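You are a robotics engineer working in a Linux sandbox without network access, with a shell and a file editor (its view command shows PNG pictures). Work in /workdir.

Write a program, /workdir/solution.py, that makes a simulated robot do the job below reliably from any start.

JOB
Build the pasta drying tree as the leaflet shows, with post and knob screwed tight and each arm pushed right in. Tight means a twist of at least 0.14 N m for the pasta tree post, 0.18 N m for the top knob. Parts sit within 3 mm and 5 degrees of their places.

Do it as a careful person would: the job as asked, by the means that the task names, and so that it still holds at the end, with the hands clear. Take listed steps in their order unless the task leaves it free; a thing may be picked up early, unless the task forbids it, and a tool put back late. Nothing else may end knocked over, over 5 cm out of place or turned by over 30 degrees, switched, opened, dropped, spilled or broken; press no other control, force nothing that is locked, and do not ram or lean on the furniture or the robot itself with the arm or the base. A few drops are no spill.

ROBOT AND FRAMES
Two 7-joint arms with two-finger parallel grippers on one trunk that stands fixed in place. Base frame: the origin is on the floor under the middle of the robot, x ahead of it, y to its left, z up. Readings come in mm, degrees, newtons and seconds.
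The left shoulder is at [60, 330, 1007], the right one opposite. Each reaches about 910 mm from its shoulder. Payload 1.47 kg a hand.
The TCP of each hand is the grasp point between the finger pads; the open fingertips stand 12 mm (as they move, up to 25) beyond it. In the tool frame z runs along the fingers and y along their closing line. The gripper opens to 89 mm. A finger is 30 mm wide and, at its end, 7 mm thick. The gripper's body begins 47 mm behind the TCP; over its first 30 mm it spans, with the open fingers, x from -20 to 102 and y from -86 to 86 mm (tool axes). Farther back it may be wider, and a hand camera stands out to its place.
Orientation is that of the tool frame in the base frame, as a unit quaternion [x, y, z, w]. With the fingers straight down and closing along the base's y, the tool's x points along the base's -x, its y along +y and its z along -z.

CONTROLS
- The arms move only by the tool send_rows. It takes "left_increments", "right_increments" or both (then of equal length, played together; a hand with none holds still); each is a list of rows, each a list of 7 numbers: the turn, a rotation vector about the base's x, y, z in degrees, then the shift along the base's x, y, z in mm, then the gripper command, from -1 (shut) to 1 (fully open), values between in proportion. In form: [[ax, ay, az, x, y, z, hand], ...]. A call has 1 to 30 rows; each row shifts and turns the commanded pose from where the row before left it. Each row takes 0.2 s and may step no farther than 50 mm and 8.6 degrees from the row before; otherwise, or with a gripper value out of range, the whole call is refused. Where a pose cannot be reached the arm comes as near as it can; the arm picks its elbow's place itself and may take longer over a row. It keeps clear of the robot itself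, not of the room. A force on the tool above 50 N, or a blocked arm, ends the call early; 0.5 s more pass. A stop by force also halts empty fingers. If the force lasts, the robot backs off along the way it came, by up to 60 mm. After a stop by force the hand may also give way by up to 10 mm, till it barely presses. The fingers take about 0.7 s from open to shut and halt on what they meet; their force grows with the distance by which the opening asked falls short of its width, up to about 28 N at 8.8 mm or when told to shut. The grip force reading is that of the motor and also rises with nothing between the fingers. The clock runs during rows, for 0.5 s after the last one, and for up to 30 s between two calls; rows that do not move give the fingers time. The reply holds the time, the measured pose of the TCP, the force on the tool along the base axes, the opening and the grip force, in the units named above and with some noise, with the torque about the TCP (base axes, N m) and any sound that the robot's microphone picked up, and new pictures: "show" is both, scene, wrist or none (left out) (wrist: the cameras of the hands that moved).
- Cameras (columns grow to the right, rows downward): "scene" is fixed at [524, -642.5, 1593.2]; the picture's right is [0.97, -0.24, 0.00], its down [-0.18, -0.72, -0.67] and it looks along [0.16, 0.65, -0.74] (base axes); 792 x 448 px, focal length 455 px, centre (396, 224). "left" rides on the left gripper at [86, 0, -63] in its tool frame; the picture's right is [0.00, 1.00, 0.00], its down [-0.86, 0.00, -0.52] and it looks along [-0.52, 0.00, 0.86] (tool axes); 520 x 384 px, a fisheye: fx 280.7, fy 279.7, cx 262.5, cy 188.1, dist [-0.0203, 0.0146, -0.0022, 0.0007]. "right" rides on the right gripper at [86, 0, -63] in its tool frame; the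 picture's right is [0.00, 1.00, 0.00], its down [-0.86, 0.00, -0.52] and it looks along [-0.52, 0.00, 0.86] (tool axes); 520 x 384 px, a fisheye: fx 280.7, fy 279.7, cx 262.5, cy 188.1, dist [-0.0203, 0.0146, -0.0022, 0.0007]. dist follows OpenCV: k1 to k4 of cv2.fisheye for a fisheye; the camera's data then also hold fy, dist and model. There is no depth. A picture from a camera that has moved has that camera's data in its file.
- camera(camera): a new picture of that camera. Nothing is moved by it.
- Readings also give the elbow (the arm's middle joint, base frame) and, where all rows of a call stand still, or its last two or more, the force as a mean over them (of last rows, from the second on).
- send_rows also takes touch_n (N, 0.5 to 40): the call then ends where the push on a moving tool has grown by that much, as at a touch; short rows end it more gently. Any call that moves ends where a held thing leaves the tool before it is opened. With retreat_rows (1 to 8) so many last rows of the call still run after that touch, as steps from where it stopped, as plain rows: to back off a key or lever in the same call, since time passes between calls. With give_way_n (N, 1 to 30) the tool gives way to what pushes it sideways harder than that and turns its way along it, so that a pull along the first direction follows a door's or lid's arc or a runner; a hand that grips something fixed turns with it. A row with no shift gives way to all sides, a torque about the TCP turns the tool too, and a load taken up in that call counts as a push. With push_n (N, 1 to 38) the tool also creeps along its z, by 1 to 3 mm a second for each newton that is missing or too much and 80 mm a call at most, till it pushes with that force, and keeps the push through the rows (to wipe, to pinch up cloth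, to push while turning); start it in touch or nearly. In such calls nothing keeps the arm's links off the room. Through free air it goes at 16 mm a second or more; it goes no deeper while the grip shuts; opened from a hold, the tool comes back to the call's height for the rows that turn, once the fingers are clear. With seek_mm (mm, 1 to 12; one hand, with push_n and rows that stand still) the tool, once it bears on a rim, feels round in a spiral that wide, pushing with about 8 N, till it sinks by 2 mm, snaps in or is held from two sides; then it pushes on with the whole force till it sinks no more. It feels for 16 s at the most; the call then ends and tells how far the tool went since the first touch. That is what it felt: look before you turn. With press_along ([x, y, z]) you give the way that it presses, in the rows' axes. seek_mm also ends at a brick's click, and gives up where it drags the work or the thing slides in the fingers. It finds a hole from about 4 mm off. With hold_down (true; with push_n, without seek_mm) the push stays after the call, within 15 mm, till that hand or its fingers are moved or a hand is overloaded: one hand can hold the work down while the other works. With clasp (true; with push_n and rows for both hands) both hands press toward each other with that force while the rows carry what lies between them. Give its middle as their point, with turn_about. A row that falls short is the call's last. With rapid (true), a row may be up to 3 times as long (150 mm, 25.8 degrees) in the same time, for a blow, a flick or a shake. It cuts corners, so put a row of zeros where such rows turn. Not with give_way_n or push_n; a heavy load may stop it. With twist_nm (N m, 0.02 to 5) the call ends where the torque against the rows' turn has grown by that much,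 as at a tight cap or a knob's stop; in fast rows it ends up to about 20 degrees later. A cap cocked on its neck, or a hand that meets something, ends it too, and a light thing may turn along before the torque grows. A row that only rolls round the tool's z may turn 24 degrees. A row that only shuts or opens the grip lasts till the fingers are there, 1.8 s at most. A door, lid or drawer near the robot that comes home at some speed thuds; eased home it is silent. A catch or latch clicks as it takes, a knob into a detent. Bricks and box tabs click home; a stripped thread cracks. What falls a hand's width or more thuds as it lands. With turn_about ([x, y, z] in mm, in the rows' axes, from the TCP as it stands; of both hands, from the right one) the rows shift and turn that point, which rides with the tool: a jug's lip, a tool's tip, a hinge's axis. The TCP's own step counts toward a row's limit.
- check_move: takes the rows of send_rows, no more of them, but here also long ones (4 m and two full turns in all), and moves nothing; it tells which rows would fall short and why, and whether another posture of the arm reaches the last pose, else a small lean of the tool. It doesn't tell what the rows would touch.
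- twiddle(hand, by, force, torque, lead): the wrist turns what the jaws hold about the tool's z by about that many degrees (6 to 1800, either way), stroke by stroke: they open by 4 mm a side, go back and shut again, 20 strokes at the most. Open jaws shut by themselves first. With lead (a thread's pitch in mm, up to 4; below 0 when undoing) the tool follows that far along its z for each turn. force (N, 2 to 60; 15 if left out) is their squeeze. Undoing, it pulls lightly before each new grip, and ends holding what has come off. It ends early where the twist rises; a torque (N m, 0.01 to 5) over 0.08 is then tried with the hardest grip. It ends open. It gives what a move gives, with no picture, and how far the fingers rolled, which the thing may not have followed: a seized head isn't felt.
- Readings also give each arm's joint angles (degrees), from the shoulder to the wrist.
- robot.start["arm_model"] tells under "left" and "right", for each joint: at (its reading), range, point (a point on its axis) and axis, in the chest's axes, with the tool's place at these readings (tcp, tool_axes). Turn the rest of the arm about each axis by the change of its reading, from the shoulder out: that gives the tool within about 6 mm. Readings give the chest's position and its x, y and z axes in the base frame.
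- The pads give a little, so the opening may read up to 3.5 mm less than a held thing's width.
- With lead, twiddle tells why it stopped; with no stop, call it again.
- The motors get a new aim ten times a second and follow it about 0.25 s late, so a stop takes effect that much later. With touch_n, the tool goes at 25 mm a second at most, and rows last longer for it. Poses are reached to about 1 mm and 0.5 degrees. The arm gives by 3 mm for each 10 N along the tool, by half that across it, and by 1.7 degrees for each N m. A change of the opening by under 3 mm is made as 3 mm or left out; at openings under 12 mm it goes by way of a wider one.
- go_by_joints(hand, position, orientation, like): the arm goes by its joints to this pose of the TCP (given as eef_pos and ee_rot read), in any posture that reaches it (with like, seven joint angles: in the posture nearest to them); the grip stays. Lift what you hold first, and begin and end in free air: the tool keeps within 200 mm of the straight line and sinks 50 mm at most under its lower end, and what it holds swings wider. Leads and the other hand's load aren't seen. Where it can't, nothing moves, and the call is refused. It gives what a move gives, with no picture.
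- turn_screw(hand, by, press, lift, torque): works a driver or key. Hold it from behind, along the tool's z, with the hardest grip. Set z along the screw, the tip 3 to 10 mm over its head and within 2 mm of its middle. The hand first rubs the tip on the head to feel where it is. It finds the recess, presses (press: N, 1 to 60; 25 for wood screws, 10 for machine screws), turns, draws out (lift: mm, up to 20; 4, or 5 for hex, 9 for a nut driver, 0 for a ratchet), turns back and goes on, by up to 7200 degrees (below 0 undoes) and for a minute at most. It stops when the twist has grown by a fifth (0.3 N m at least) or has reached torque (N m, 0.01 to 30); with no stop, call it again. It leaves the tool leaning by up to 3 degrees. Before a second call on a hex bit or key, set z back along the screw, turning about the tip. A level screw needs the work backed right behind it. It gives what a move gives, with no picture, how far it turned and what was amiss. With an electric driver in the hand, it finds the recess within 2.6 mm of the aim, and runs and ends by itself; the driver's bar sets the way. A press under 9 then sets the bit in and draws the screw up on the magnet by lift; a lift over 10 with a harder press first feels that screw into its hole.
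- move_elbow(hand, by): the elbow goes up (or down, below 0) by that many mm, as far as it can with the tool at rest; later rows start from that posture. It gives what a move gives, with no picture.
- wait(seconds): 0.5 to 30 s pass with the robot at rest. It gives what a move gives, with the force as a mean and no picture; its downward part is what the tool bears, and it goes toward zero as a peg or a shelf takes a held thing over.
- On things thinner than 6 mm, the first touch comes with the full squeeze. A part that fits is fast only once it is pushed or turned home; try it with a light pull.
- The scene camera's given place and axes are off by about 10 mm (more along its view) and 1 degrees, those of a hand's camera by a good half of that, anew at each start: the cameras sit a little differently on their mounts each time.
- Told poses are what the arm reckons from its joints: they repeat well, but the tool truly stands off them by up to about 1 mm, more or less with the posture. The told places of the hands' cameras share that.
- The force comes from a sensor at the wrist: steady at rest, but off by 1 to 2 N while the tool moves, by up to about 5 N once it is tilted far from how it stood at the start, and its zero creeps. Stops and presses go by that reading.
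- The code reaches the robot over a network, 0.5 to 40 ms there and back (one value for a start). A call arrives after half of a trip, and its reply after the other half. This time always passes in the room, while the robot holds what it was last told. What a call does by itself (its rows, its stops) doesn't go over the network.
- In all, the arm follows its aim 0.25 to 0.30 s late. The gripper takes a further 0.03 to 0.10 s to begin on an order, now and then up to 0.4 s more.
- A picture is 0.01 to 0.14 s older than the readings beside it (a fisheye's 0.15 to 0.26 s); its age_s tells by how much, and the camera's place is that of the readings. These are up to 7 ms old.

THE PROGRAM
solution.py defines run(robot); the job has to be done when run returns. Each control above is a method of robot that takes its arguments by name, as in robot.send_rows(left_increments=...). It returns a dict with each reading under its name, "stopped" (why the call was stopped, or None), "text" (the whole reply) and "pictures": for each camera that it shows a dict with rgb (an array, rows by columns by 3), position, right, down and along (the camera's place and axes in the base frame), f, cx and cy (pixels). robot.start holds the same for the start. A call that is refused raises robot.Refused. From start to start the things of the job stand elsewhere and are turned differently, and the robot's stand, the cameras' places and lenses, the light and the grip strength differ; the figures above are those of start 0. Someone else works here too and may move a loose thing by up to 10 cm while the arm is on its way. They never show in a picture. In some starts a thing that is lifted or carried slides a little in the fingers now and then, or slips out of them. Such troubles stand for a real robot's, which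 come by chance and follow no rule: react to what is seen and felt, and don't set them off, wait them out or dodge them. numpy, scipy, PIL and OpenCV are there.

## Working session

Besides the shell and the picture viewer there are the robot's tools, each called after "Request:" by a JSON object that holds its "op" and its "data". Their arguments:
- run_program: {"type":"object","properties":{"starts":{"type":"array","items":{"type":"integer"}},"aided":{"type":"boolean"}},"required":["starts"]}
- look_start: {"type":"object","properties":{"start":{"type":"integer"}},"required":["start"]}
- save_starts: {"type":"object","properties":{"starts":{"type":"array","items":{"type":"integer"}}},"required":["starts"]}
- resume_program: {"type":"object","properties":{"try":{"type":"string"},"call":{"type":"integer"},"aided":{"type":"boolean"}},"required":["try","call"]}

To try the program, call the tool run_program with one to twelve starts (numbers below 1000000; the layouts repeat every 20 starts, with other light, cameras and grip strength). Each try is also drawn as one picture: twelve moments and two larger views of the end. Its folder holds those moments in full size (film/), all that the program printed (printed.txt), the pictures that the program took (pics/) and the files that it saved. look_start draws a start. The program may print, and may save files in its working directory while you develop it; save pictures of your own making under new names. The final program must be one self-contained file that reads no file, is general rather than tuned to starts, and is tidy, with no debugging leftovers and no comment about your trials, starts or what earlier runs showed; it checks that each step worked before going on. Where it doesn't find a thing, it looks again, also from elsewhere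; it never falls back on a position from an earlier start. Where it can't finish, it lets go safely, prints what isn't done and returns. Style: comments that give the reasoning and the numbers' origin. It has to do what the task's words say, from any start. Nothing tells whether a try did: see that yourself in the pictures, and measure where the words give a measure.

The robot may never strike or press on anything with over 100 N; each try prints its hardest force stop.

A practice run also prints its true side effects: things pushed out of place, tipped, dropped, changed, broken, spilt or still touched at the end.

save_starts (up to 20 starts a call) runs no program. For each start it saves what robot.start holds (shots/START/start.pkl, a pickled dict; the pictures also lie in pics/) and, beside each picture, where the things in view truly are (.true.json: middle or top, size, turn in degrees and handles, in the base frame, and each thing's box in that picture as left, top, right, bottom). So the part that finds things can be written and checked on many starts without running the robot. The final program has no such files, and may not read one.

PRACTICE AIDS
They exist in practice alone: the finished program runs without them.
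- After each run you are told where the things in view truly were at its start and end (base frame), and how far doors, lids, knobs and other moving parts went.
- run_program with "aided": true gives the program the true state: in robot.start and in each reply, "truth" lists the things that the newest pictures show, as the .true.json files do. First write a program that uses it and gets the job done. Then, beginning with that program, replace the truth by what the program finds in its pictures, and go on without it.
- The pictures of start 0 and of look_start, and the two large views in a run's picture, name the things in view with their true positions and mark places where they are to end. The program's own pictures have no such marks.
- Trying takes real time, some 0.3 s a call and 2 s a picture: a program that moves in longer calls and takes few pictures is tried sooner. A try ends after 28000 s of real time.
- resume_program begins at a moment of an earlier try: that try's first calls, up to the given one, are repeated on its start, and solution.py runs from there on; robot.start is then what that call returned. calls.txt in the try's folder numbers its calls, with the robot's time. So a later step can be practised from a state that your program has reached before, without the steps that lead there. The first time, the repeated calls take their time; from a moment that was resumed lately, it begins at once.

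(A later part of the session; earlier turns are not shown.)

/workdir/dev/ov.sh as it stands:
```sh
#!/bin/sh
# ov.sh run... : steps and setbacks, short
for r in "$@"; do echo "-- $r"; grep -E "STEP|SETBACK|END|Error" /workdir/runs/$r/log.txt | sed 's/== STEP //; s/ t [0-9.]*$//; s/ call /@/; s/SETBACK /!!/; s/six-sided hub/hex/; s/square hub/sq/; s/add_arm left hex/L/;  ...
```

```bash
cd /workdir && ls && wc -l src/* && dev/ov.sh runs/034_start9 runs/034_start10 2>&1 | cut -c1-220 | head -120
```

```text
__pycache__
dev
old
pics
runs
shots
solution.py
src
start0
v
   99 src/a_geo.py
   92 src/b_parts.py
  374 src/c_view.py
  183 src/d_hand.py
  116 src/e_tree.py
  682 src/f_job.py
 1546 total
-- runs/034_start9
grep: /workdir/runs/runs/034_start9/log.txt: No such file or directory

-- runs/034_start10
grep: /workdir/runs/runs/034_start10/log.txt: No such file or directory
```

```bash
cd /workdir && cat src/f_job*
```

```text
# ---------------------------------------------------------------- grasps

HOVER = 55.0        # from this far over a grasp they pass over whatever lies in the trays
CAMERA = vec(86, 0, -63)
STEEP = 58.0        # the most that the hand can lean at a part in a tray


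def aimed_at(target, azimuth, tilt, distance):
    """The tool pose whose camera has the target in the middle of its picture."""
    R = lean(azimuth, tilt)
    return Pose(target - R @ (distance * vec(-0.52, 0, 0.86) + CAMERA), R)


def way_down(hand, tool):
    """From over the trays to just above a grasp. The hand leans forward only at the end: higher
    up that would put the tool in line with the forearm under an upright upper arm, where the
    joints whirl."""
    steep = lean(facing(tool), 22)
    return [hand.within_reach(Pose(at_height(tool.p, z), steep))
            for z in (1000, tool.p[2] + HOVER + 15)] + [tool.shifted(HOVER * UP)]


def grasps(hand, part, pose, tilt):
    """The tool poses and openings that take a resting part so that it can be fitted, best first.
    The TCP lies over the part's middle so that the fingertips keep 2 mm off the tray."""
    ahead = hand.bearing(pose.p)
    if part is POST:        # fingers down, so that the post stands upright in a level hand
        place = pose(vec(0, 0, -30))
        return [(Pose(at_height(place, max(place[2] + 8, TRAY_Z + 27)), lean(azimuth_of(pose.axis), 0)), 48)]
    if part in (LONG, SHORT):
        azimuth = ahead + wrap(azimuth_of(pose.axis) - ahead, 180)
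        if is_astray(part, pose):       # by the very tips of the fingers
            return [(Pose(at_height(pose.p, max(pose.p[2], TRAY_Z + 5) + 21.5), lean(azimuth, t)), 24) for t in (0,)]
        return [(Pose(pose.p + 13.5 * UP, lean(azimuth, tilt)), 24)]
    if is_astray(part, pose):
        # Along its axis with its top towards the robot, if it can be; else only to turn it round.
        off = wrap(azimuth_of(-pose.axis) - ahead, 180 if part is SPACER else 360)
        return [(Pose(at_height(pose.p, TRAY_Z + 31) - 10 * heading(ahead + a), lean(ahead + a, t)), 66)
                for a in (off, wrap(off, 90)) for t in (STEEP, 45) if abs(a) < 60]
    if part.sides:          # across a pair of faces
        period = 360 / part.sides
        first = ahead + wrap(pose.yaw + 90 - ahead, period)
        azimuths = first + period * vec(0, 1, -1, 2, -2)
    else:
        azimuths = ahead + vec(0, 20, -20, 40, -40, 60, -60, 80, -80)
    rise = {SPACER: 12, KNOB: 15}.get(part, 16)
    return [(Pose(pose.p + rise * UP, lean(azimuth, tilt)), part.width + spare)
            for spare in (24, 12) for azimuth in sorted(azimuths, key=lambda a: abs(a - ahead))]


def arm_hold(backwards):
    """An arm's pose in the tool frame, with its tip ahead of the fingers or behind them."""
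    tool = Pose(13.5 * UP, lean(180, 25) if backwards else lean(0, 35))
    return tool.inverse() * lying([0, 0, 0], 0)


def centred(hold, part):
    """A part's pose in the tool frame once the fingers have drawn it to their middle."""
    R = hold.R
    if part.length > 100:       # along the pads, pointing forward
        axis = unit(hold.axis * [1, 0, 1]) * np.sign(hold.axis[0])
        R = np.column_stack([np.cross([0, -1, 0], axis), [0, -1, 0], axis])
    if part.sides:
        R = R @ turn(UP, wrap(azimuth_of(R[1]), 360 / part.sides))
    return Pose(hold.p * [1, 0, 1], R)


# ---------------------------------------------------------------- the job

# A way to screw: the grip's height and width, the hand's leans to choose from, a stroke's sweep
# and its step in a row (degrees), the turns expected, and the twist to be met so many times.
Way = namedtuple("Way", "z width tilts sweep step turns twist times")
UPRIGHT = (10, 15, 20, 25, 30, 35)
# Each part is run down quickly from above, then tightened slowly to 0.06 N m over the job's
# twist, for the sensor's error. The fingers slip on the post's thin part at about 0.2 N m, so
# a level hand tightens it by its thick part.
SCREWING = {POST: (Way(1003, 16, UPRIGHT, 120, 8, 4, 0.12, 1), Way(885, 26, (75,), 40, 1, 0, 0.20, 2)),
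            KNOB: (Way(1049, 33, UPRIGHT, 120, 8, 6, 0.13, 1), Way(1047, 33, UPRIGHT, 40, 1, 0, 0.25, 2))}
PLAY = {POST: 5, KNOB: 6}       # how far over their final height they rest before they are screwed


class Job:
    def __init__(self, robot):
        readings = dict(robot.start)
        self.left, self.right = (Hand(robot, side, readings) for side in (LEFT, RIGHT))
        self.tree = None
        self.trays = {}
        self.places = {}        # where a part of each kind last rested properly
        self.spot = None        # where the tree is to stand
        self.grasps_tried = []
        self.tried = None       # the part or the hole that an unfinished step was working on

    # ---- getting about

    def park(self, hand):
        """Out of the other hand's way, beside the shoulder."""
        if norm(hand.pose.p - hand.rest.p) > 20:
            with suppress(Shortfall):
                if is_level(hand.pose):
                    hand.move(hand.level_rest)
                else:
                    self.rise(hand)
                    hand.move(hand.rest)
        hand.take_posture(hand.rest)

    def call(self, hand):
        """Gets the hand ready for a step."""
        self.park(self.right if hand is self.left else self.left)
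        self.park(hand)
        return hand

    def rise(self, hand, z=HIGH):
        """Straight up, or towards the shoulder where the arm's reach asks for it."""
        tool = hand.pose
        if tool.p[2] < z - 10:
            hand.move(hand.within_reach(Pose(at_height(tool.p, z), tool.R)), step=30)

    def calibrate(self, hand):
        for y in (120, 0, 240, -120):
            hand.move(Pose([560, y * hand.sign, 1060], lean(0, 31)))
            view = hand.look()
            hand.tint = table_tint(view)
            view = View(view.picture, view.tool, view.gap, hand.mount, hand.tint)
            for foot in guesses(view, FOOT, resting_poses(FOOT), 1, ()):
                if colour_share(view, FOOT, foot) < 0.6:
                    continue
                views = [view]
                # The foot falls in another part of each picture: azimuth, tilt, distance, aim.
                for azimuth, tilt, distance, aside in ((-35, 50, 300, (0, 70)), (0, 20, 260, (-40, 0)),
                                                       (35, 45, 300, (0, -70)), (0, 45, 230, (20, 0))):
                    azimuth += hand.bearing(foot.p)
                    target = standing(foot.p, azimuth)(vec(*aside, 28))
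                    hand.move(aimed_at(target, azimuth, tilt, distance))
                    views.append(hand.look())
                mount, foot, score = calibrate(views, foot)
                if score > 0.3:     # lower if the foot was moved between the pictures
                    hand.mount = mount
                    views[0].remount(mount)
                    return foot, views[0]
        raise Setback("the foot wasn't found")

    def get_ready(self):
        for hand in (self.left, self.right):
            hand.take_posture(hand.rest)
        _, from_right = self.calibrate(self.call(self.right))
        foot, from_left = self.calibrate(self.call(self.left))
        self.tree = Tree(foot)
        # From the arm's model: about here each hand reaches all round the tree.
        self.spot = free_spot([from_right, from_left], foot.p, vec(640, 40, TABLE_Z), 115)
        # The trays lie to the two sides of the foot.
        self.trays = {hand: foot.p + vec(0, 310 * hand.sign, 0) for hand in (self.left, self.right)}

    # ---- picking up

    def survey(self, hand, part):
        """Looks over the hand's tray, then round it, till such a part is seen; then the same for
        one that has fallen. Returns their poses, nearest to the tree first, and all loose parts."""
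        kinds = (POST, LONG) if hand is self.left else (HEX, SQUARE, SPACER, KNOB, SHORT)
        views, built = [], self.tree.things()

        def look_round():
            for dx, dy in ((0, 0), (-70, -130), (70, 110), (70, -130), (-70, 110)):
                spot = self.trays[hand] + vec(dx - 96, dy * hand.sign, 0)
                self.rise(hand)
                hand.move(Pose(at_height(spot, 1070), lean(0, 22)))
                views.append(hand.look())
                yield views[-1], False
            yield from ((view, True) for view in views)

        for view, fallen in look_round():
            loose = [(kind, pose) for kind in kinds if self.missing(kind)
                     for pose in find(view, kind, self.missing(kind), built, fallen and kind is part)]
            poses = [pose for kind, pose in loose if kind is part]
            if poses:
                return sorted(poses, key=lambda p: norm((p.p - self.tree.frame.p)[:2])), loose
        raise Setback(f"no {part.name} was found")

    def missing(self, part):
        if part in (LONG, SHORT):
            hub = HEX if part is LONG else SQUARE
            return hub.sides - sum(filled is hub for filled, _ in self.tree.arms)
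        return int(part not in self.tree.stack)

    def failures(self, tool):
        return sum(norm(tool.p - other.p) < 5 and norm(turn_between(other.R, tool.R)) < 5
                   for other in self.grasps_tried)

    def choose_grasp(self, hand, part, pose, tilt, loose):
        """Of the grasps in reach that keep the hand clear of the other parts, the first among
        those tried least. Returns its tool pose and opening, or None."""
        points = surface([thing for thing in loose if thing[1] is not pose] + self.tree.things())
        for tool, opening in sorted(grasps(hand, part, pose, tilt), key=lambda g: self.failures(g[0])):
            path = [tool.shifted(UP * z) for z in (0, 20, HOVER)]
            if all(hand.reaches(p) and clearance(p, opening, points) > 2 for p in path):
                return tool, opening
        return None

    def pick(self, hand, part, tilt):
        """Takes such a part out of its tray, with the hand leaning that much."""
        for _ in range(8):
            poses, loose = self.survey(hand, part)
            options = [(pose, *grasp) for pose in poses
                       if (grasp := self.choose_grasp(hand, part, pose, tilt, loose))]
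            if not options:
                continue
            pose, tool, hand.opening = min(options, key=lambda option: self.failures(option[1]))
            try:
                hand.move(*way_down(hand, tool))
                self.take(hand, part, pose, tilt, [thing for thing in loose if thing[1] is not pose])
            finally:
                self.grasps_tried.append(tool)
            hand.move(*way_down(hand, hand.pose.shifted(-HOVER * UP))[::-1], step=25)
            if not is_astray(part, pose):
                self.places[part] = pose
                if hand.part:
                    return
            elif hand.part:
                self.put_right(hand)
        raise Setback(f"the {part.name} couldn't be picked up")

    def take(self, hand, part, pose, tilt, neighbours):
        """Someone may move the part meanwhile, so it is looked at again from just above and
        from between the fingers. Ends above it again, with it or without."""
        pose, score = refit(hand.look(), part, pose)
        grasp = score > 0.55 and self.choose_grasp(hand, part, pose, tilt, neighbours)
        if not grasp:
            return
        tool, hand.opening = grasp
        hand.move(tool.shifted(HOVER * UP), exact=True)
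        if not hand.feel(-HOVER * UP, 4):
            hand.move(tool, exact=True)
            seen, score = refit(hand.look(), part, pose)
            if score > 0.45 and norm(seen.p - pose.p) < 3:
                hold = centred(hand.pose.inverse() * seen, part)
                if hand.shut_on(part.width) or is_astray(part, pose) and hand.gap > part.width:
                    hand.part, hand.hold, hand.origin = part, hold, hand.pose
                else:
                    hand.open(grasp[1])
        hand.move(tool.shifted(HOVER * UP), step=12)

    def put_back(self, hand):
        """Sets what the hand holds down where it was taken."""
        origin = hand.origin
        self.park(hand)
        hand.move(*way_down(hand, origin), step=30, exact=True)
        hand.feel(-(HOVER + 3) * UP, 4)
        hand.open(hand.gap + 16)
        hand.move(*way_down(hand, origin)[::-1], step=25)

    def put_right(self, hand):
        """Lays a fallen arm into a free place of its rack. A lying spacer or knob goes to the
        six-sided hub's old place, where the hand can lean backwards: tipped up by 70 degrees,
        it settles on its end. If the grip doesn't allow that, it is laid down ready for it."""
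        part, pose = hand.load[0]
        if part in (LONG, SHORT):
            if part in self.places:
                slot = self.places[part]
                azimuth = wrap(azimuth_of(slot.axis), 180)
                hand.origin = Pose(slot.p + 21.5 * UP, lean(azimuth, 0))
        else:
            spot = self.places[HEX].p
            ahead, tilt = hand.bearing(spot), np.degrees(np.arccos(-hand.origin.axis[2]))
            off = wrap(azimuth_of(-pose.axis) - facing(hand.pose), 180 if part is SPACER else 360)
            if abs(off) < 15 and tilt > STEEP - 3:
                R = lean(ahead, STEEP - 70)
                hand.origin = Pose(at_height(spot, TRAY_Z + part.length / 2) - R @ hand.hold.p, R)
            else:
                azimuth = ahead - np.clip(off, -60, 60)
                hand.origin = Pose(at_height(spot, hand.origin.p[2]), lean(azimuth, tilt))
        self.put_back(hand)

    def sight_tree(self, hand, spin=False):
        """Looks at the tree from where the hand is."""
        view = hand.look()
        if not self.tree.locate(view, hand.load, spin):
            raise TreeLost("the tree isn't where it was")
        return view

    def find_tree(self):
        """Looks for the tree afresh from above, in case it has been moved."""
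        hand, tree = self.call(self.right), self.tree
        for y in (0, 120, -120):
            hand.move(Pose([560, y, HIGH + 30], lean(0, 31)))
            view, before = hand.look(), tree.frame
            for foot in guesses(view, FOOT, resting_poses(FOOT), 1, ()):
                tree.frame = Pose(foot.p, before.R)
                if tree.locate(view, spin=True):
                    return
                tree.frame = before
        raise TreeLost("the tree wasn't found again")

    # ---- the stack

    def over_tree(self, hand, z, azimuth, back=0.0):
        """The tool pose that holds its part upright on the tree's axis, or `back` short of it."""
        tool = standing(self.tree.point(z)) * hand.hold.inverse()
        return tool.swung(self.tree.frame.p, azimuth - facing(tool)).shifted(-back * heading(azimuth))

    def lower(self, hand, z):
        """Lowers the part till it rests, which has to be at about that height. Where it catches
        on an edge, ever wider circles find the way; the foot would slide under a harder search."""
< truncated lines 302-375 >
...frame.p) + skew / 2
        self.grip_stack(hand, z, azimuth, width)
        hand.shift(12 * UP, step=4)
        tree.frame, azimuth = standing(self.spot, tree.frame.yaw - skew), azimuth - skew
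        hand.move(Pose(tree.point(z + 12), lean(azimuth, 35)), step=8, turn_step=2)
        hand.move(Pose(tree.point(z - 1), lean(azimuth, 35)), step=2, exact=True)
        hand.open(width + 28)
        if not self.inspect(hand, part):
            raise Setback("the tree isn't seen at its new place")

    def grip_stack(self, hand, z, azimuth, width):
        """Takes hold of the stack at that height, from above."""
        def at(height, back=0.0):
            return Pose(self.tree.point(height) - back * heading(azimuth), lean(azimuth, 35))

        hand.opening = width + 28
        hand.move(at(HIGH + 10, 60), at(z + 45, 60))
        self.sight_tree(hand)
        hand.move(at(z + 45), at(z), step=20, exact=True)
        if not hand.shut_on(width):
            raise Setback("the fingers missed the tree")

    def thread(self, part):
        """Puts a hub, the spacer or the knob on the post."""
        hand, tree = self.call(self.right), self.tree
        above = PLAY.get(part, 0)
        yaw = tree.pose_of(HEX).yaw if part is SQUARE else 0
        if self.tried is part and self.confirm(hand, part, above, yaw):
            return
        # The six-sided hub goes far down the post, which must pass the palm.
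        self.pick(hand, part, {HEX: 56, SPACER: 40}.get(part, 35))
        z = TREE_Z[POST] + 130 - part.low + 10      # the post's stud ends 130 over its middle
        azimuth = hand.bearing(tree.frame.p)
        if part.sides:
            azimuth += wrap(yaw - (self.over_tree(hand, z, azimuth) * hand.hold).yaw, 360 / part.sides)
        stand_off = Pose(self.over_tree(hand, z + 10, azimuth, back=70).p, lean(azimuth, 35))
        self.rise(hand, stand_off.p[2] + 10)
        hand.move(stand_off, step=30)
        self.sight_tree(hand)
        self.tried = part
        hand.move(self.over_tree(hand, z, azimuth), step=20, exact=True)
        self.lower(hand, TREE_Z[part] + above)
        hand.open(part.width + 20)
        if not self.confirm(hand, part, above, yaw):
            raise Setback(f"the {part.name} isn't seen on the post")

    def align_hubs(self):
        """The square hub turns freely till the knob is tight. Two of its faces have to be parallel
        to two of the other hub's."""
        tree = self.tree
        for _ in range(3):
            yaw = tree.pose_of(SQUARE).yaw
            skew = wrap(yaw - tree.pose_of(HEX).yaw, 90)
            if abs(skew) < 2.5:
                return
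            hand = self.call(self.right)
            ahead = hand.bearing(tree.frame.p)
            self.grip_stack(hand, TREE_Z[SQUARE] + 19, ahead + wrap(yaw - ahead, 90), SQUARE.width)
            hand.swing(tree.frame.p, -skew, step=1.0)
            hand.open(SQUARE.width + 20)
            tree.add(SQUARE, yaw - skew)
            self.inspect(hand, SQUARE)
        raise Setback("the hubs aren't in line")

    def stroke(self, hand, way, sweep):
        """Grips, turns clockwise and lets go. Tells whether it met the twist. Pressing down by
        3 mm, about 4 N, keeps the foot flat and in its place."""
        if not hand.shut_on(way.width):
            raise Setback("the fingers missed what they were to turn")
        hand.send([vec(0, 0, 0, 0, 0, -3)])
        # The sensor's zero shifts by up to 0.07 N m in 40 degrees, so each piece starts afresh.
        pieces = int(np.ceil(sweep / 40))
        met = any(hand.swing(self.tree.frame.p, -sweep / pieces, way.step, twist_nm=way.twist)
                  for _ in range(pieces))
        hand.send([vec(0, 0, 0, 0, 0, 3)])
        hand.open(way.width + 14)
        return met

    def turn_till_stiff(self, part, way):
        """Turns the post or the knob, stroke by stroke. Returns the hand, and whether the twist
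        was met as often in a row as the way asks."""
        tree = self.tree

        def at(azimuth, above=0.0):
            return Pose(tree.point(way.z + above), lean(azimuth, tilt))

        # The more upright the hand, the more of a stroke is left to its last joint, and the better
        # it keeps to the axis.
        options = []
        for tilt in way.tilts:
            for hand in (self.left, self.right):
                azimuths = hand.bearing(tree.frame.p) + np.arange(-way.sweep / 2, way.sweep / 2 + 1, 4)
                options.append(([a for a in azimuths if hand.reaches(at(a, 25))], hand, tilt))
        span, hand, tilt = max(options, key=lambda option: len(option[0]))
        if len(span) < 6:
            raise Setback(f"the {part.name} can't be reached")
        sweep, middle = np.ptp(span), np.mean(span)
        stand_off = at(middle, 45).shifted(-70 * heading(middle))
        self.call(hand)
        hand.opening = way.width + 24
        if is_level(stand_off):
            hand.take_posture(hand.level_rest)
        hand.move(stand_off)
        self.sight_tree(hand)
        hand.move(at(middle, 45), at(middle), step=20)
        met = 0
        for count in range(int(360 * (way.turns + 2) / sweep)):
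            hand.move(at(span[-1]), exact=True)
            met = met + 1 if self.stroke(hand, way, sweep) else 0
            tree.add(part, above=PLAY[part] * (1 - count * sweep / 360 / way.turns) if not met and count * sweep < 360 * way.turns else 0)
            if met == way.times:
                break
            if count % 3 == 0:
                hand.move(at(middle))
                hand.raise_elbow()
                self.sight_tree(hand, spin=True)
        hand.move(at(middle), at(middle, 45), stand_off, step=20)
        return hand, met == way.times

    def screw(self, part):
        quick, slow = SCREWING[part]
        self.turn_till_stiff(part, quick)
        self.tree.add(part)
        hand, tight = self.turn_till_stiff(part, slow)
        if not (tight and self.inspect(hand, part)):
            raise Setback(f"the {part.name} isn't tight and right down")

    # ---- the arms
    # They are a sliding fit and creep out at each jolt, so the tree stays put from here on.

    def aside(self, hand, hub, hole):
        """Where the hole lies as seen from the shoulder: 0 is right behind the post."""
        return wrap(self.tree.hole_azimuth(hub, hole) + 180 - hand.bearing(self.tree.frame.p))

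    def plan_arm(self, hand, hub, hole):
        """A near hole is reached from above, with the arm's tip ahead of the fingers. For the
        others the hand rolls about the arm to pass beside the tree, and for the far ones the tip
        is the end behind the fingers. Returns whether the arm is held so, and the roll."""
        aside = self.aside(hand, hub, hole)
        points = surface(self.tree.besides(self.tree.arm_pose(hub, hole)))
        # From the arm's model: these rolls keep the elbow bent and the joints off their stops.
        for roll in np.interp(abs(aside), (35, 57, 85, 125, 140), (72, 48, 24, 18, 0)) + vec(0, 8, -8, 16):
            plan = abs(aside) < 75, np.sign(aside) * roll
            if (hand.reaches(self.beside(hub, hole, plan, 50, 0))
                    and clearance(self.beside(hub, hole, plan, SEAT, 0), 30, points) > 8):
                return plan
        raise Setback(f"a hole of the {hub.name} can't be reached")

    def beside(self, hub, hole, plan, tip, away):
        """The tool pose for an arm with its tip there, drawn that far away from the arm's line."""
        backwards, roll = plan
        pose = self.tree.arm_pose(hub, hole, tip, roll)
        return pose.shifted(-away * pose.R[:, 0]) * arm_hold(backwards).inverse()

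    def come_down(self, hand, goal):
        """Goes over the tree's top to a place beside it."""
        self.rise(hand)
        above = Pose(at_height(goal.p, max(goal.p[2], HIGH + 30)), goal.R)
        hand.move(hand.within_reach(above), goal, step=30)

    def tip(self, hand, hub, hole):
        """How far the tip of the held arm is from the tree's axis."""
        way = heading(self.tree.hole_azimuth(hub, hole))
        return (self.tree.pose_of(hub).p - hand.load[0][1].p) @ way - hand.part.length / 2

    def push(self, hand, hub, hole, step):
        """Pushes the held arm on till it stops; the tree tips at 4 N. Tells whether it is
        well inside the hub."""
        way = heading(self.tree.hole_azimuth(hub, hole))
        for _ in range(3):
            touched = hand.feel(way * (self.tip(hand, hub, hole) - SEAT + 6), 3, step)
            tip = self.tip(hand, hub, hole)
            if not SEAT + 2 < tip < hub.width / 2 - 4:      # else it is in the hole and rubs
                break
        return touched and tip < hub.width / 2 - 8

    def enter(self, hand, hub, hole, roll):
        """Feels the held arm into the hole. It slides in from within about 1 mm, and from a little
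        more above if it can dip between the pads. The tries lie on rings round that aim."""
        tree, clear = self.tree, hub.width / 2 + 4
        way = heading(tree.hole_azimuth(hub, hole))
        side = np.cross(UP, way)
        aim = tree.arm_pose(hub, hole, clear, roll).shifted((1.6 * np.cos(np.radians(roll)) - 1) * UP)
        for above, aside, _ in [(0, 0, 0), *ring(1.5, 0, 6), *ring(2.8, 0, 12)]:
            hand.move(aim.shifted(aside * side + above * UP) * hand.hold.inverse(), step=10, exact=True)
            if self.push(hand, hub, hole, 1.5):
                return
            hand.shift(-way * (clear - self.tip(hand, hub, hole)), step=4)
        hand.shift(-way * 15)
        raise Setback(f"a {hand.part.name} didn't go in")

    def push_home(self, hand, hub, hole, plan, tip):
        """An arm that went in askew binds short of the hole's floor. A fresh grip frees it for
        the last push. The hand then leaves along its fingers."""
        part = ARM_OF[hub]
        hand.open(26)
        hand.move(self.beside(hub, hole, plan, tip, 0).shifted(-UP), step=10, exact=True)
        if hand.shut_on(part.width):
            hand.part, hand.hold = part, arm_hold(plan[0])
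            self.push(hand, hub, hole, 0.8)
        hand.open(30)
        hand.move(self.beside(hub, hole, plan, SEAT + 1, 40), step=15)
        hand.move(self.beside(hub, hole, plan, 40, 110), step=30)

    def sight_arm(self, hand, hub, hole):
        """Looks straight down on an arm, so that its droop doesn't count. Returns how far its tip
        is from the axis, or None if there is no arm."""
        tree = self.tree
        azimuth = hand.bearing(tree.frame.p)
        self.rise(hand, HIGH + 30)
        upright = Pose(at_height(hand.pose.p, HIGH + 30), lean(azimuth, 31))
        lookout = tree.point(HIGH + 5) - 80 * heading(tree.hole_azimuth(hub, hole)) - 80 * heading(azimuth)
        hand.opening = WIDE
        hand.move(hand.within_reach(upright), hand.within_reach(Pose(lookout, upright.R)))
        return tree.tip_of(self.sight_tree(hand, spin=True), hub, hole)

    def add_arm(self, hand, hub):
        """The farthest free hole comes first, so that no arm is in the hand's way."""
        tree, part = self.tree, ARM_OF[hub]
        self.call(hand)
        hole, tip, limit = self.tried, None, SEAT + 2.5
        if hole is None:
            hole = min(tree.free_holes(hub), key=lambda h: abs(self.aside(hand, hub, h)))
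        if self.tried is not None:
            tip = self.sight_arm(hand, hub, hole)
        elif self.missing(part) == hub.sides:       # so that this hand's own camera places the tree
            self.sight_arm(hand, hub, hole)
        backwards, roll = plan = self.plan_arm(hand, hub, hole)
        if tip is None:
            tree.arms.discard((hub, hole))
            self.pick(hand, part, 25 if backwards else 35)
            if backwards:
                hand.hold = hand.hold * Pose([0, 0, 0], turn([1, 0, 0], 180))
            # From here the camera sees the hub past the fingers.
            self.come_down(hand, self.beside(hub, hole, plan, -part.length / 2 - 25 if backwards else 40, 130))
            # This slanting view is good to 2 mm only, the one from above to 1.
            before = tree.frame
            self.sight_tree(hand)
            if norm(tree.frame.p - before.p) < 4:
                tree.frame = before
            self.tried = hole
            hand.move(self.beside(hub, hole, plan, 50, 35), self.beside(hub, hole, plan, 42, 0), step=25)
            self.enter(hand, hub, hole, roll)
            tip = self.tip(hand, hub, hole)
        else:
            hand.opening, limit = 26, SEAT + 5
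            self.come_down(hand, self.beside(hub, hole, plan, 40, 110))
            hand.move(self.beside(hub, hole, plan, tip, 40), step=25)
        hand.origin = None
        tree.arms.add((hub, hole))
        self.push_home(hand, hub, hole, plan, tip)
        tip = self.sight_arm(hand, hub, hole)
        if tip is None or tip > limit:
            raise Setback(f"a {part.name} isn't seen to be right in")

    # ---- the whole

    def back_off(self):
        """Leaves both hands empty and parked: loose parts go back, the tree is let go."""
        for hand in (self.left, self.right):
            for _ in range(3):
                with suppress(Setback):
                    if hand.part and hand.origin:
                        self.put_back(hand)
                    if not hand.opening:
                        hand.open(min(hand.gap + 20, WIDE))
                    self.park(hand)
                    break

    def attempt(self, step, *details):
        self.tried, self.grasps_tried, lost = None, [], False
        for tries_left in range(6)[::-1]:
            try:
                if lost:
                    self.find_tree()
                return step(*details)
            except Setback as trouble:
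                lost = isinstance(trouble, TreeLost)
                self.back_off()
                if not tries_left:
                    raise

    def steps(self):
        """The leaflet's steps."""
        yield "finding the foot", self.get_ready
        yield "the post on the foot", self.set_post
        yield "the post tight", self.screw, POST
        yield "the tree in reach", self.place_tree
        for part in (HEX, SPACER, SQUARE, KNOB):
            yield f"the {part.name} on the post", self.thread, part
        yield "the hubs in line", self.align_hubs
        yield "the knob tight", self.screw, KNOB
        yield "the tree turned for the arms", self.place_tree
        for hand, hub in ((self.left, HEX), (self.right, SQUARE)):
            for number in range(hub.sides):
                yield f"{ARM_OF[hub].name} {number + 1}", self.add_arm, hand, hub


def run(robot):
    job = Job(robot)
    steps = list(job.steps())
    try:
        while steps:
            job.attempt(*steps[0][1:])
            steps.pop(0)
    except Setback as trouble:
        print(f"Gave up: {trouble}. Not done:", ", ".join(step[0] for step in steps))
    job.back_off()
```

```bash
cd /workdir && sed -n 298,378p src/f_job.py; cat src/e_tree.py
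```

```text
    def lower(self, hand, z):
        """Lowers the part till it rests, which has to be at about that height. Where it catches
        on an edge, ever wider circles find the way; the foot would slide under a harder search."""
        def left():
            return hand.load[0][1].p[2] - z

        catches, level = 0, np.inf
        for _ in range(15):
            if left() < 10 or not hand.feel((7 - left()) * UP, 4):
                hand.feel(-(left() + 4) * UP, 3, step=1.5)
            catches, level = catches + 1 if level - left() < 2 else 1, left()
            if level < 2.5 or catches > 3:
                break
            hand.stir(catches + 0.5, 2)
        if abs(left()) > 2.5:
            raise Setback(f"the {hand.part.name} didn't go on")

    def inspect(self, hand, part, above=0.0):
        """Looks at a part of the stack from the side, then from two other sides if need be.
        Tells whether it is there, standing about that much over its final height."""
        tree = self.tree
        if is_level(hand.pose):
            self.park(hand)
        for aside in (0, 25, -25):
            azimuth = hand.bearing(tree.frame.p) + aside
            self.rise(hand)
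            hand.move(aimed_at(tree.point(max(TREE_Z[part], 970)) - 110 * heading(azimuth),
                               azimuth, 40, 200))
            view = self.sight_tree(hand, spin=True)
            for hub in {HEX, SQUARE} & set(tree.stack):
                tree.add(hub, tree.pose_of(hub).yaw + tree.turn_of(view, hub))
            z = tree.height_of(view, part)
            if z and abs(z - TREE_Z[part] - above) < 3:
                return True
        return False

    def confirm(self, hand, part, above=0.0, yaw=0.0):
        """Takes the part into the tree's model, provided that it is seen there."""
        self.tree.add(part, yaw, above)
        seen = False
        try:
            seen = self.inspect(hand, part, above)
        finally:
            if not seen:
                del self.tree.stack[part]
        return seen

    def set_post(self):
        hand = self.call(self.left)
        if self.tried is POST and self.confirm(hand, POST, PLAY[POST]):
            return
        self.pick(hand, POST, 0)
        azimuth = hand.bearing(self.tree.frame.p)
        hand.take_posture(hand.level_rest)
        stand_off = Pose(self.over_tree(hand, 960, azimuth, back=70).p, lean(azimuth, 70))
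        hand.move(stand_off, step=25)
        self.sight_tree(hand)
        self.tried = POST
        hand.move(self.over_tree(hand, 945, azimuth), self.over_tree(hand, 927, azimuth),
                  step=20, exact=True)
        self.lower(hand, TREE_Z[POST] + PLAY[POST])
        hand.open(60)
        hand.move(stand_off, step=20)
        if not self.confirm(hand, POST, PLAY[POST]):
            raise Setback("the post isn't seen on the foot")

    def place_tree(self):
        """Stands the tree on its spot, with a hole of each hub pointing straight away from the
        robot: then none lies right behind the post for either shoulder."""
        tree = self.tree
        skew = wrap(tree.pose_of(HEX).yaw, 180) if HEX in tree.stack else 0
        if norm(self.spot - tree.frame.p) < 12 and abs(skew) < 4:
            return
        # It is lifted by its top: the knob, or the post's thin part.
        part, z, width = (KNOB, TREE_Z[KNOB] + 15, KNOB.width) if KNOB in tree.stack else (POST, 1000, 16)
        hand = self.call(min(self.left, self.right, key=lambda h: norm(h.shoulder - tree.frame.p)))
        azimuth = hand.bearing(tree.frame.p) + skew / 2
        self.grip_stack(hand, z, azimuth, width)
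        hand.shift(12 * UP, step=4)
        tree.frame, azimuth = standing(self.spot, tree.frame.yaw - skew), azimuth - skew
# ---------------------------------------------------------------- the tree so far

ARM_OF = {HEX: LONG, SQUARE: SHORT}
SEAT = 10.5     # an arm that is right in ends this far from the tree's axis


def surface(things):
    """Points on the (part, pose) pairs, close enough together to check a hand's clearance."""
    points = [np.empty((0, 3))]
    for part, pose in things:
        for solid in part.solids:
            low, high = solid[:, 2].min(), solid[:, 2].max()
            if part.sides:
                base = solid[:part.sides]
                solid = np.vstack(np.linspace(base, np.roll(base, 1, axis=0), 8, endpoint=False))
            else:
                radius = np.linalg.norm(solid[:, :2], axis=1).max()
                solid = ring(radius, 0, int(8 + radius))
            heights = np.linspace(low, high, int((high - low) / 8) + 2)
            points += [pose(solid * [1, 1, 0] + z * UP) for z in heights]
    return np.vstack(points)


class Tree:
    """What has been built, in a frame under the foot's middle that turns with the hubs."""

    def __init__(self, foot):
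        self.frame = foot
        self.stack = {FOOT: standing([0, 0, 0])}
        self.arms = set()       # the filled holes, as (hub, number)

    def point(self, z):
        return at_height(self.frame.p, z)

    def pose_of(self, part):
        return self.frame * self.stack[part]

    def add(self, part, yaw=0.0, above=0.0):
        self.stack[part] = self.frame.inverse() * standing(self.point(TREE_Z[part] + above), yaw)

    def free_holes(self, hub):
        return [hole for hole in range(hub.sides) if (hub, hole) not in self.arms]

    def hole_azimuth(self, hub, hole):
        """The way in which an arm is pushed into that hole."""
        return self.pose_of(hub).yaw + hole * 360 / hub.sides

    def arm_pose(self, hub, hole, tip=SEAT, roll=0.0):
        """An arm in line with the hole, its tip that far from the axis, rolled about itself."""
        azimuth = self.hole_azimuth(hub, hole)
        centre = self.pose_of(hub).p - heading(azimuth) * (tip + ARM_OF[hub].length / 2)
        return lying(centre, azimuth) * standing([0, 0, 0], roll)

    def arm_things(self):
        return [(ARM_OF[hub], self.arm_pose(hub, hole)) for hub, hole in self.arms]

    def things(self):
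        return [(part, self.pose_of(part)) for part in self.stack] + self.arm_things()

    def shape(self, parts):
        """These parts of the stack as one."""
        places = [(part, self.stack[part]) for part in parts]
        return Part("tree", "dark", 200, [pose(s) for part, pose in places for s in part.solids],
                    [(pose(line), normals @ pose.R.T)
                     for part, pose in places for line, normals in part.marks])

    def besides(self, pose):
        """All of the tree but the part that is there."""
        return [thing for thing in self.things() if norm(thing[1].p - pose.p) > 1]

    def locate(self, view, others=(), spin=False):
        """Brings the frame up to date from a picture; its turn only with `spin`, which needs
        a good view of the upper hub. Tells whether the tree was seen there."""
        hubs = [hub for hub in (SQUARE, HEX) if spin and hub in self.stack]
        shape, others = self.shape(self.stack), self.arm_things() + list(others)
        frame, score = fit([view], shape, self.frame, SLIDE, 11, others)
        # From close by, a few mm are more pixels than a fit spans.
        for start in [frame.shifted(6 * heading(a)) for a in range(0, 360, 60) if score < 0.7]:
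            frame, score = best((frame, score), fit([view], shape, start, SLIDE, 11, others))
        before, self.frame = self.frame, frame
        if hubs:
            frame = frame.swung(frame.p, self.turn_of(view, hubs[0]))
            frame, score = fit([view], shape, frame, SLIDE, 5, others)
        self.frame = frame if score > 0.5 else before
        return score > 0.5

    def turn_of(self, view, hub):
        """By how much the hub is seen to be turned from its pose in the model; 0 if unclear."""
        pose = self.pose_of(hub)
        others = self.besides(pose)
        seen, score = fit([view], hub, pose, SLIDE + SPIN, 7, others)
        for start in [pose.swung(pose.p, a) for a in (10, -10, 20, -20, 30, -30) if score < 0.7]:
            seen, score = best((seen, score), fit([view], hub, start, SLIDE + SPIN, 7, others))
        return wrap(seen.yaw - pose.yaw, 360 / hub.sides) if score > 0.5 else 0.0

    def height_of(self, view, part):
        """The height at which a part of the stack is seen, or None."""
        others = self.besides(self.pose_of(part))
        pose, score = fit([view], part, self.pose_of(part), RISE, 7, others)
        return pose.p[2] if score > 0.5 and colour_share(view, part, pose, others) > 0.5 else None

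    def tip_of(self, view, hub, hole):
        """How far from the axis the tip of the hole's arm is, going by its outer end, or None if
        no arm is seen. The play in the hole lets an arm droop by about 2 degrees."""
        part, seated = ARM_OF[hub], self.arm_pose(hub, hole)
        others, side = self.besides(seated), seated.R[:, 1]
        drooped = seated.nudged(np.r_[-0.03 * part.length / 2 * UP, -2 * side])
        freedom = shifts(5, seated.axis) + shifts(2, side) + turns(1, UP)
        # A narrow search comes first: pale wood on the table has a weaker edge than much near it.
        pose, score = fit([view], part, drooped, freedom, 3, others)
        for start in [drooped.shifted(-out * seated.axis) for out in (0, 7, 14) if score < 0.65]:
            pose, score = best((pose, score), fit([view], part, start, freedom, 7, others))
        if score < 0.55 or colour_share(view, part, pose, others) < 0.5:
            return None
        return SEAT + (seated.p - pose.p) @ seated.axis
```

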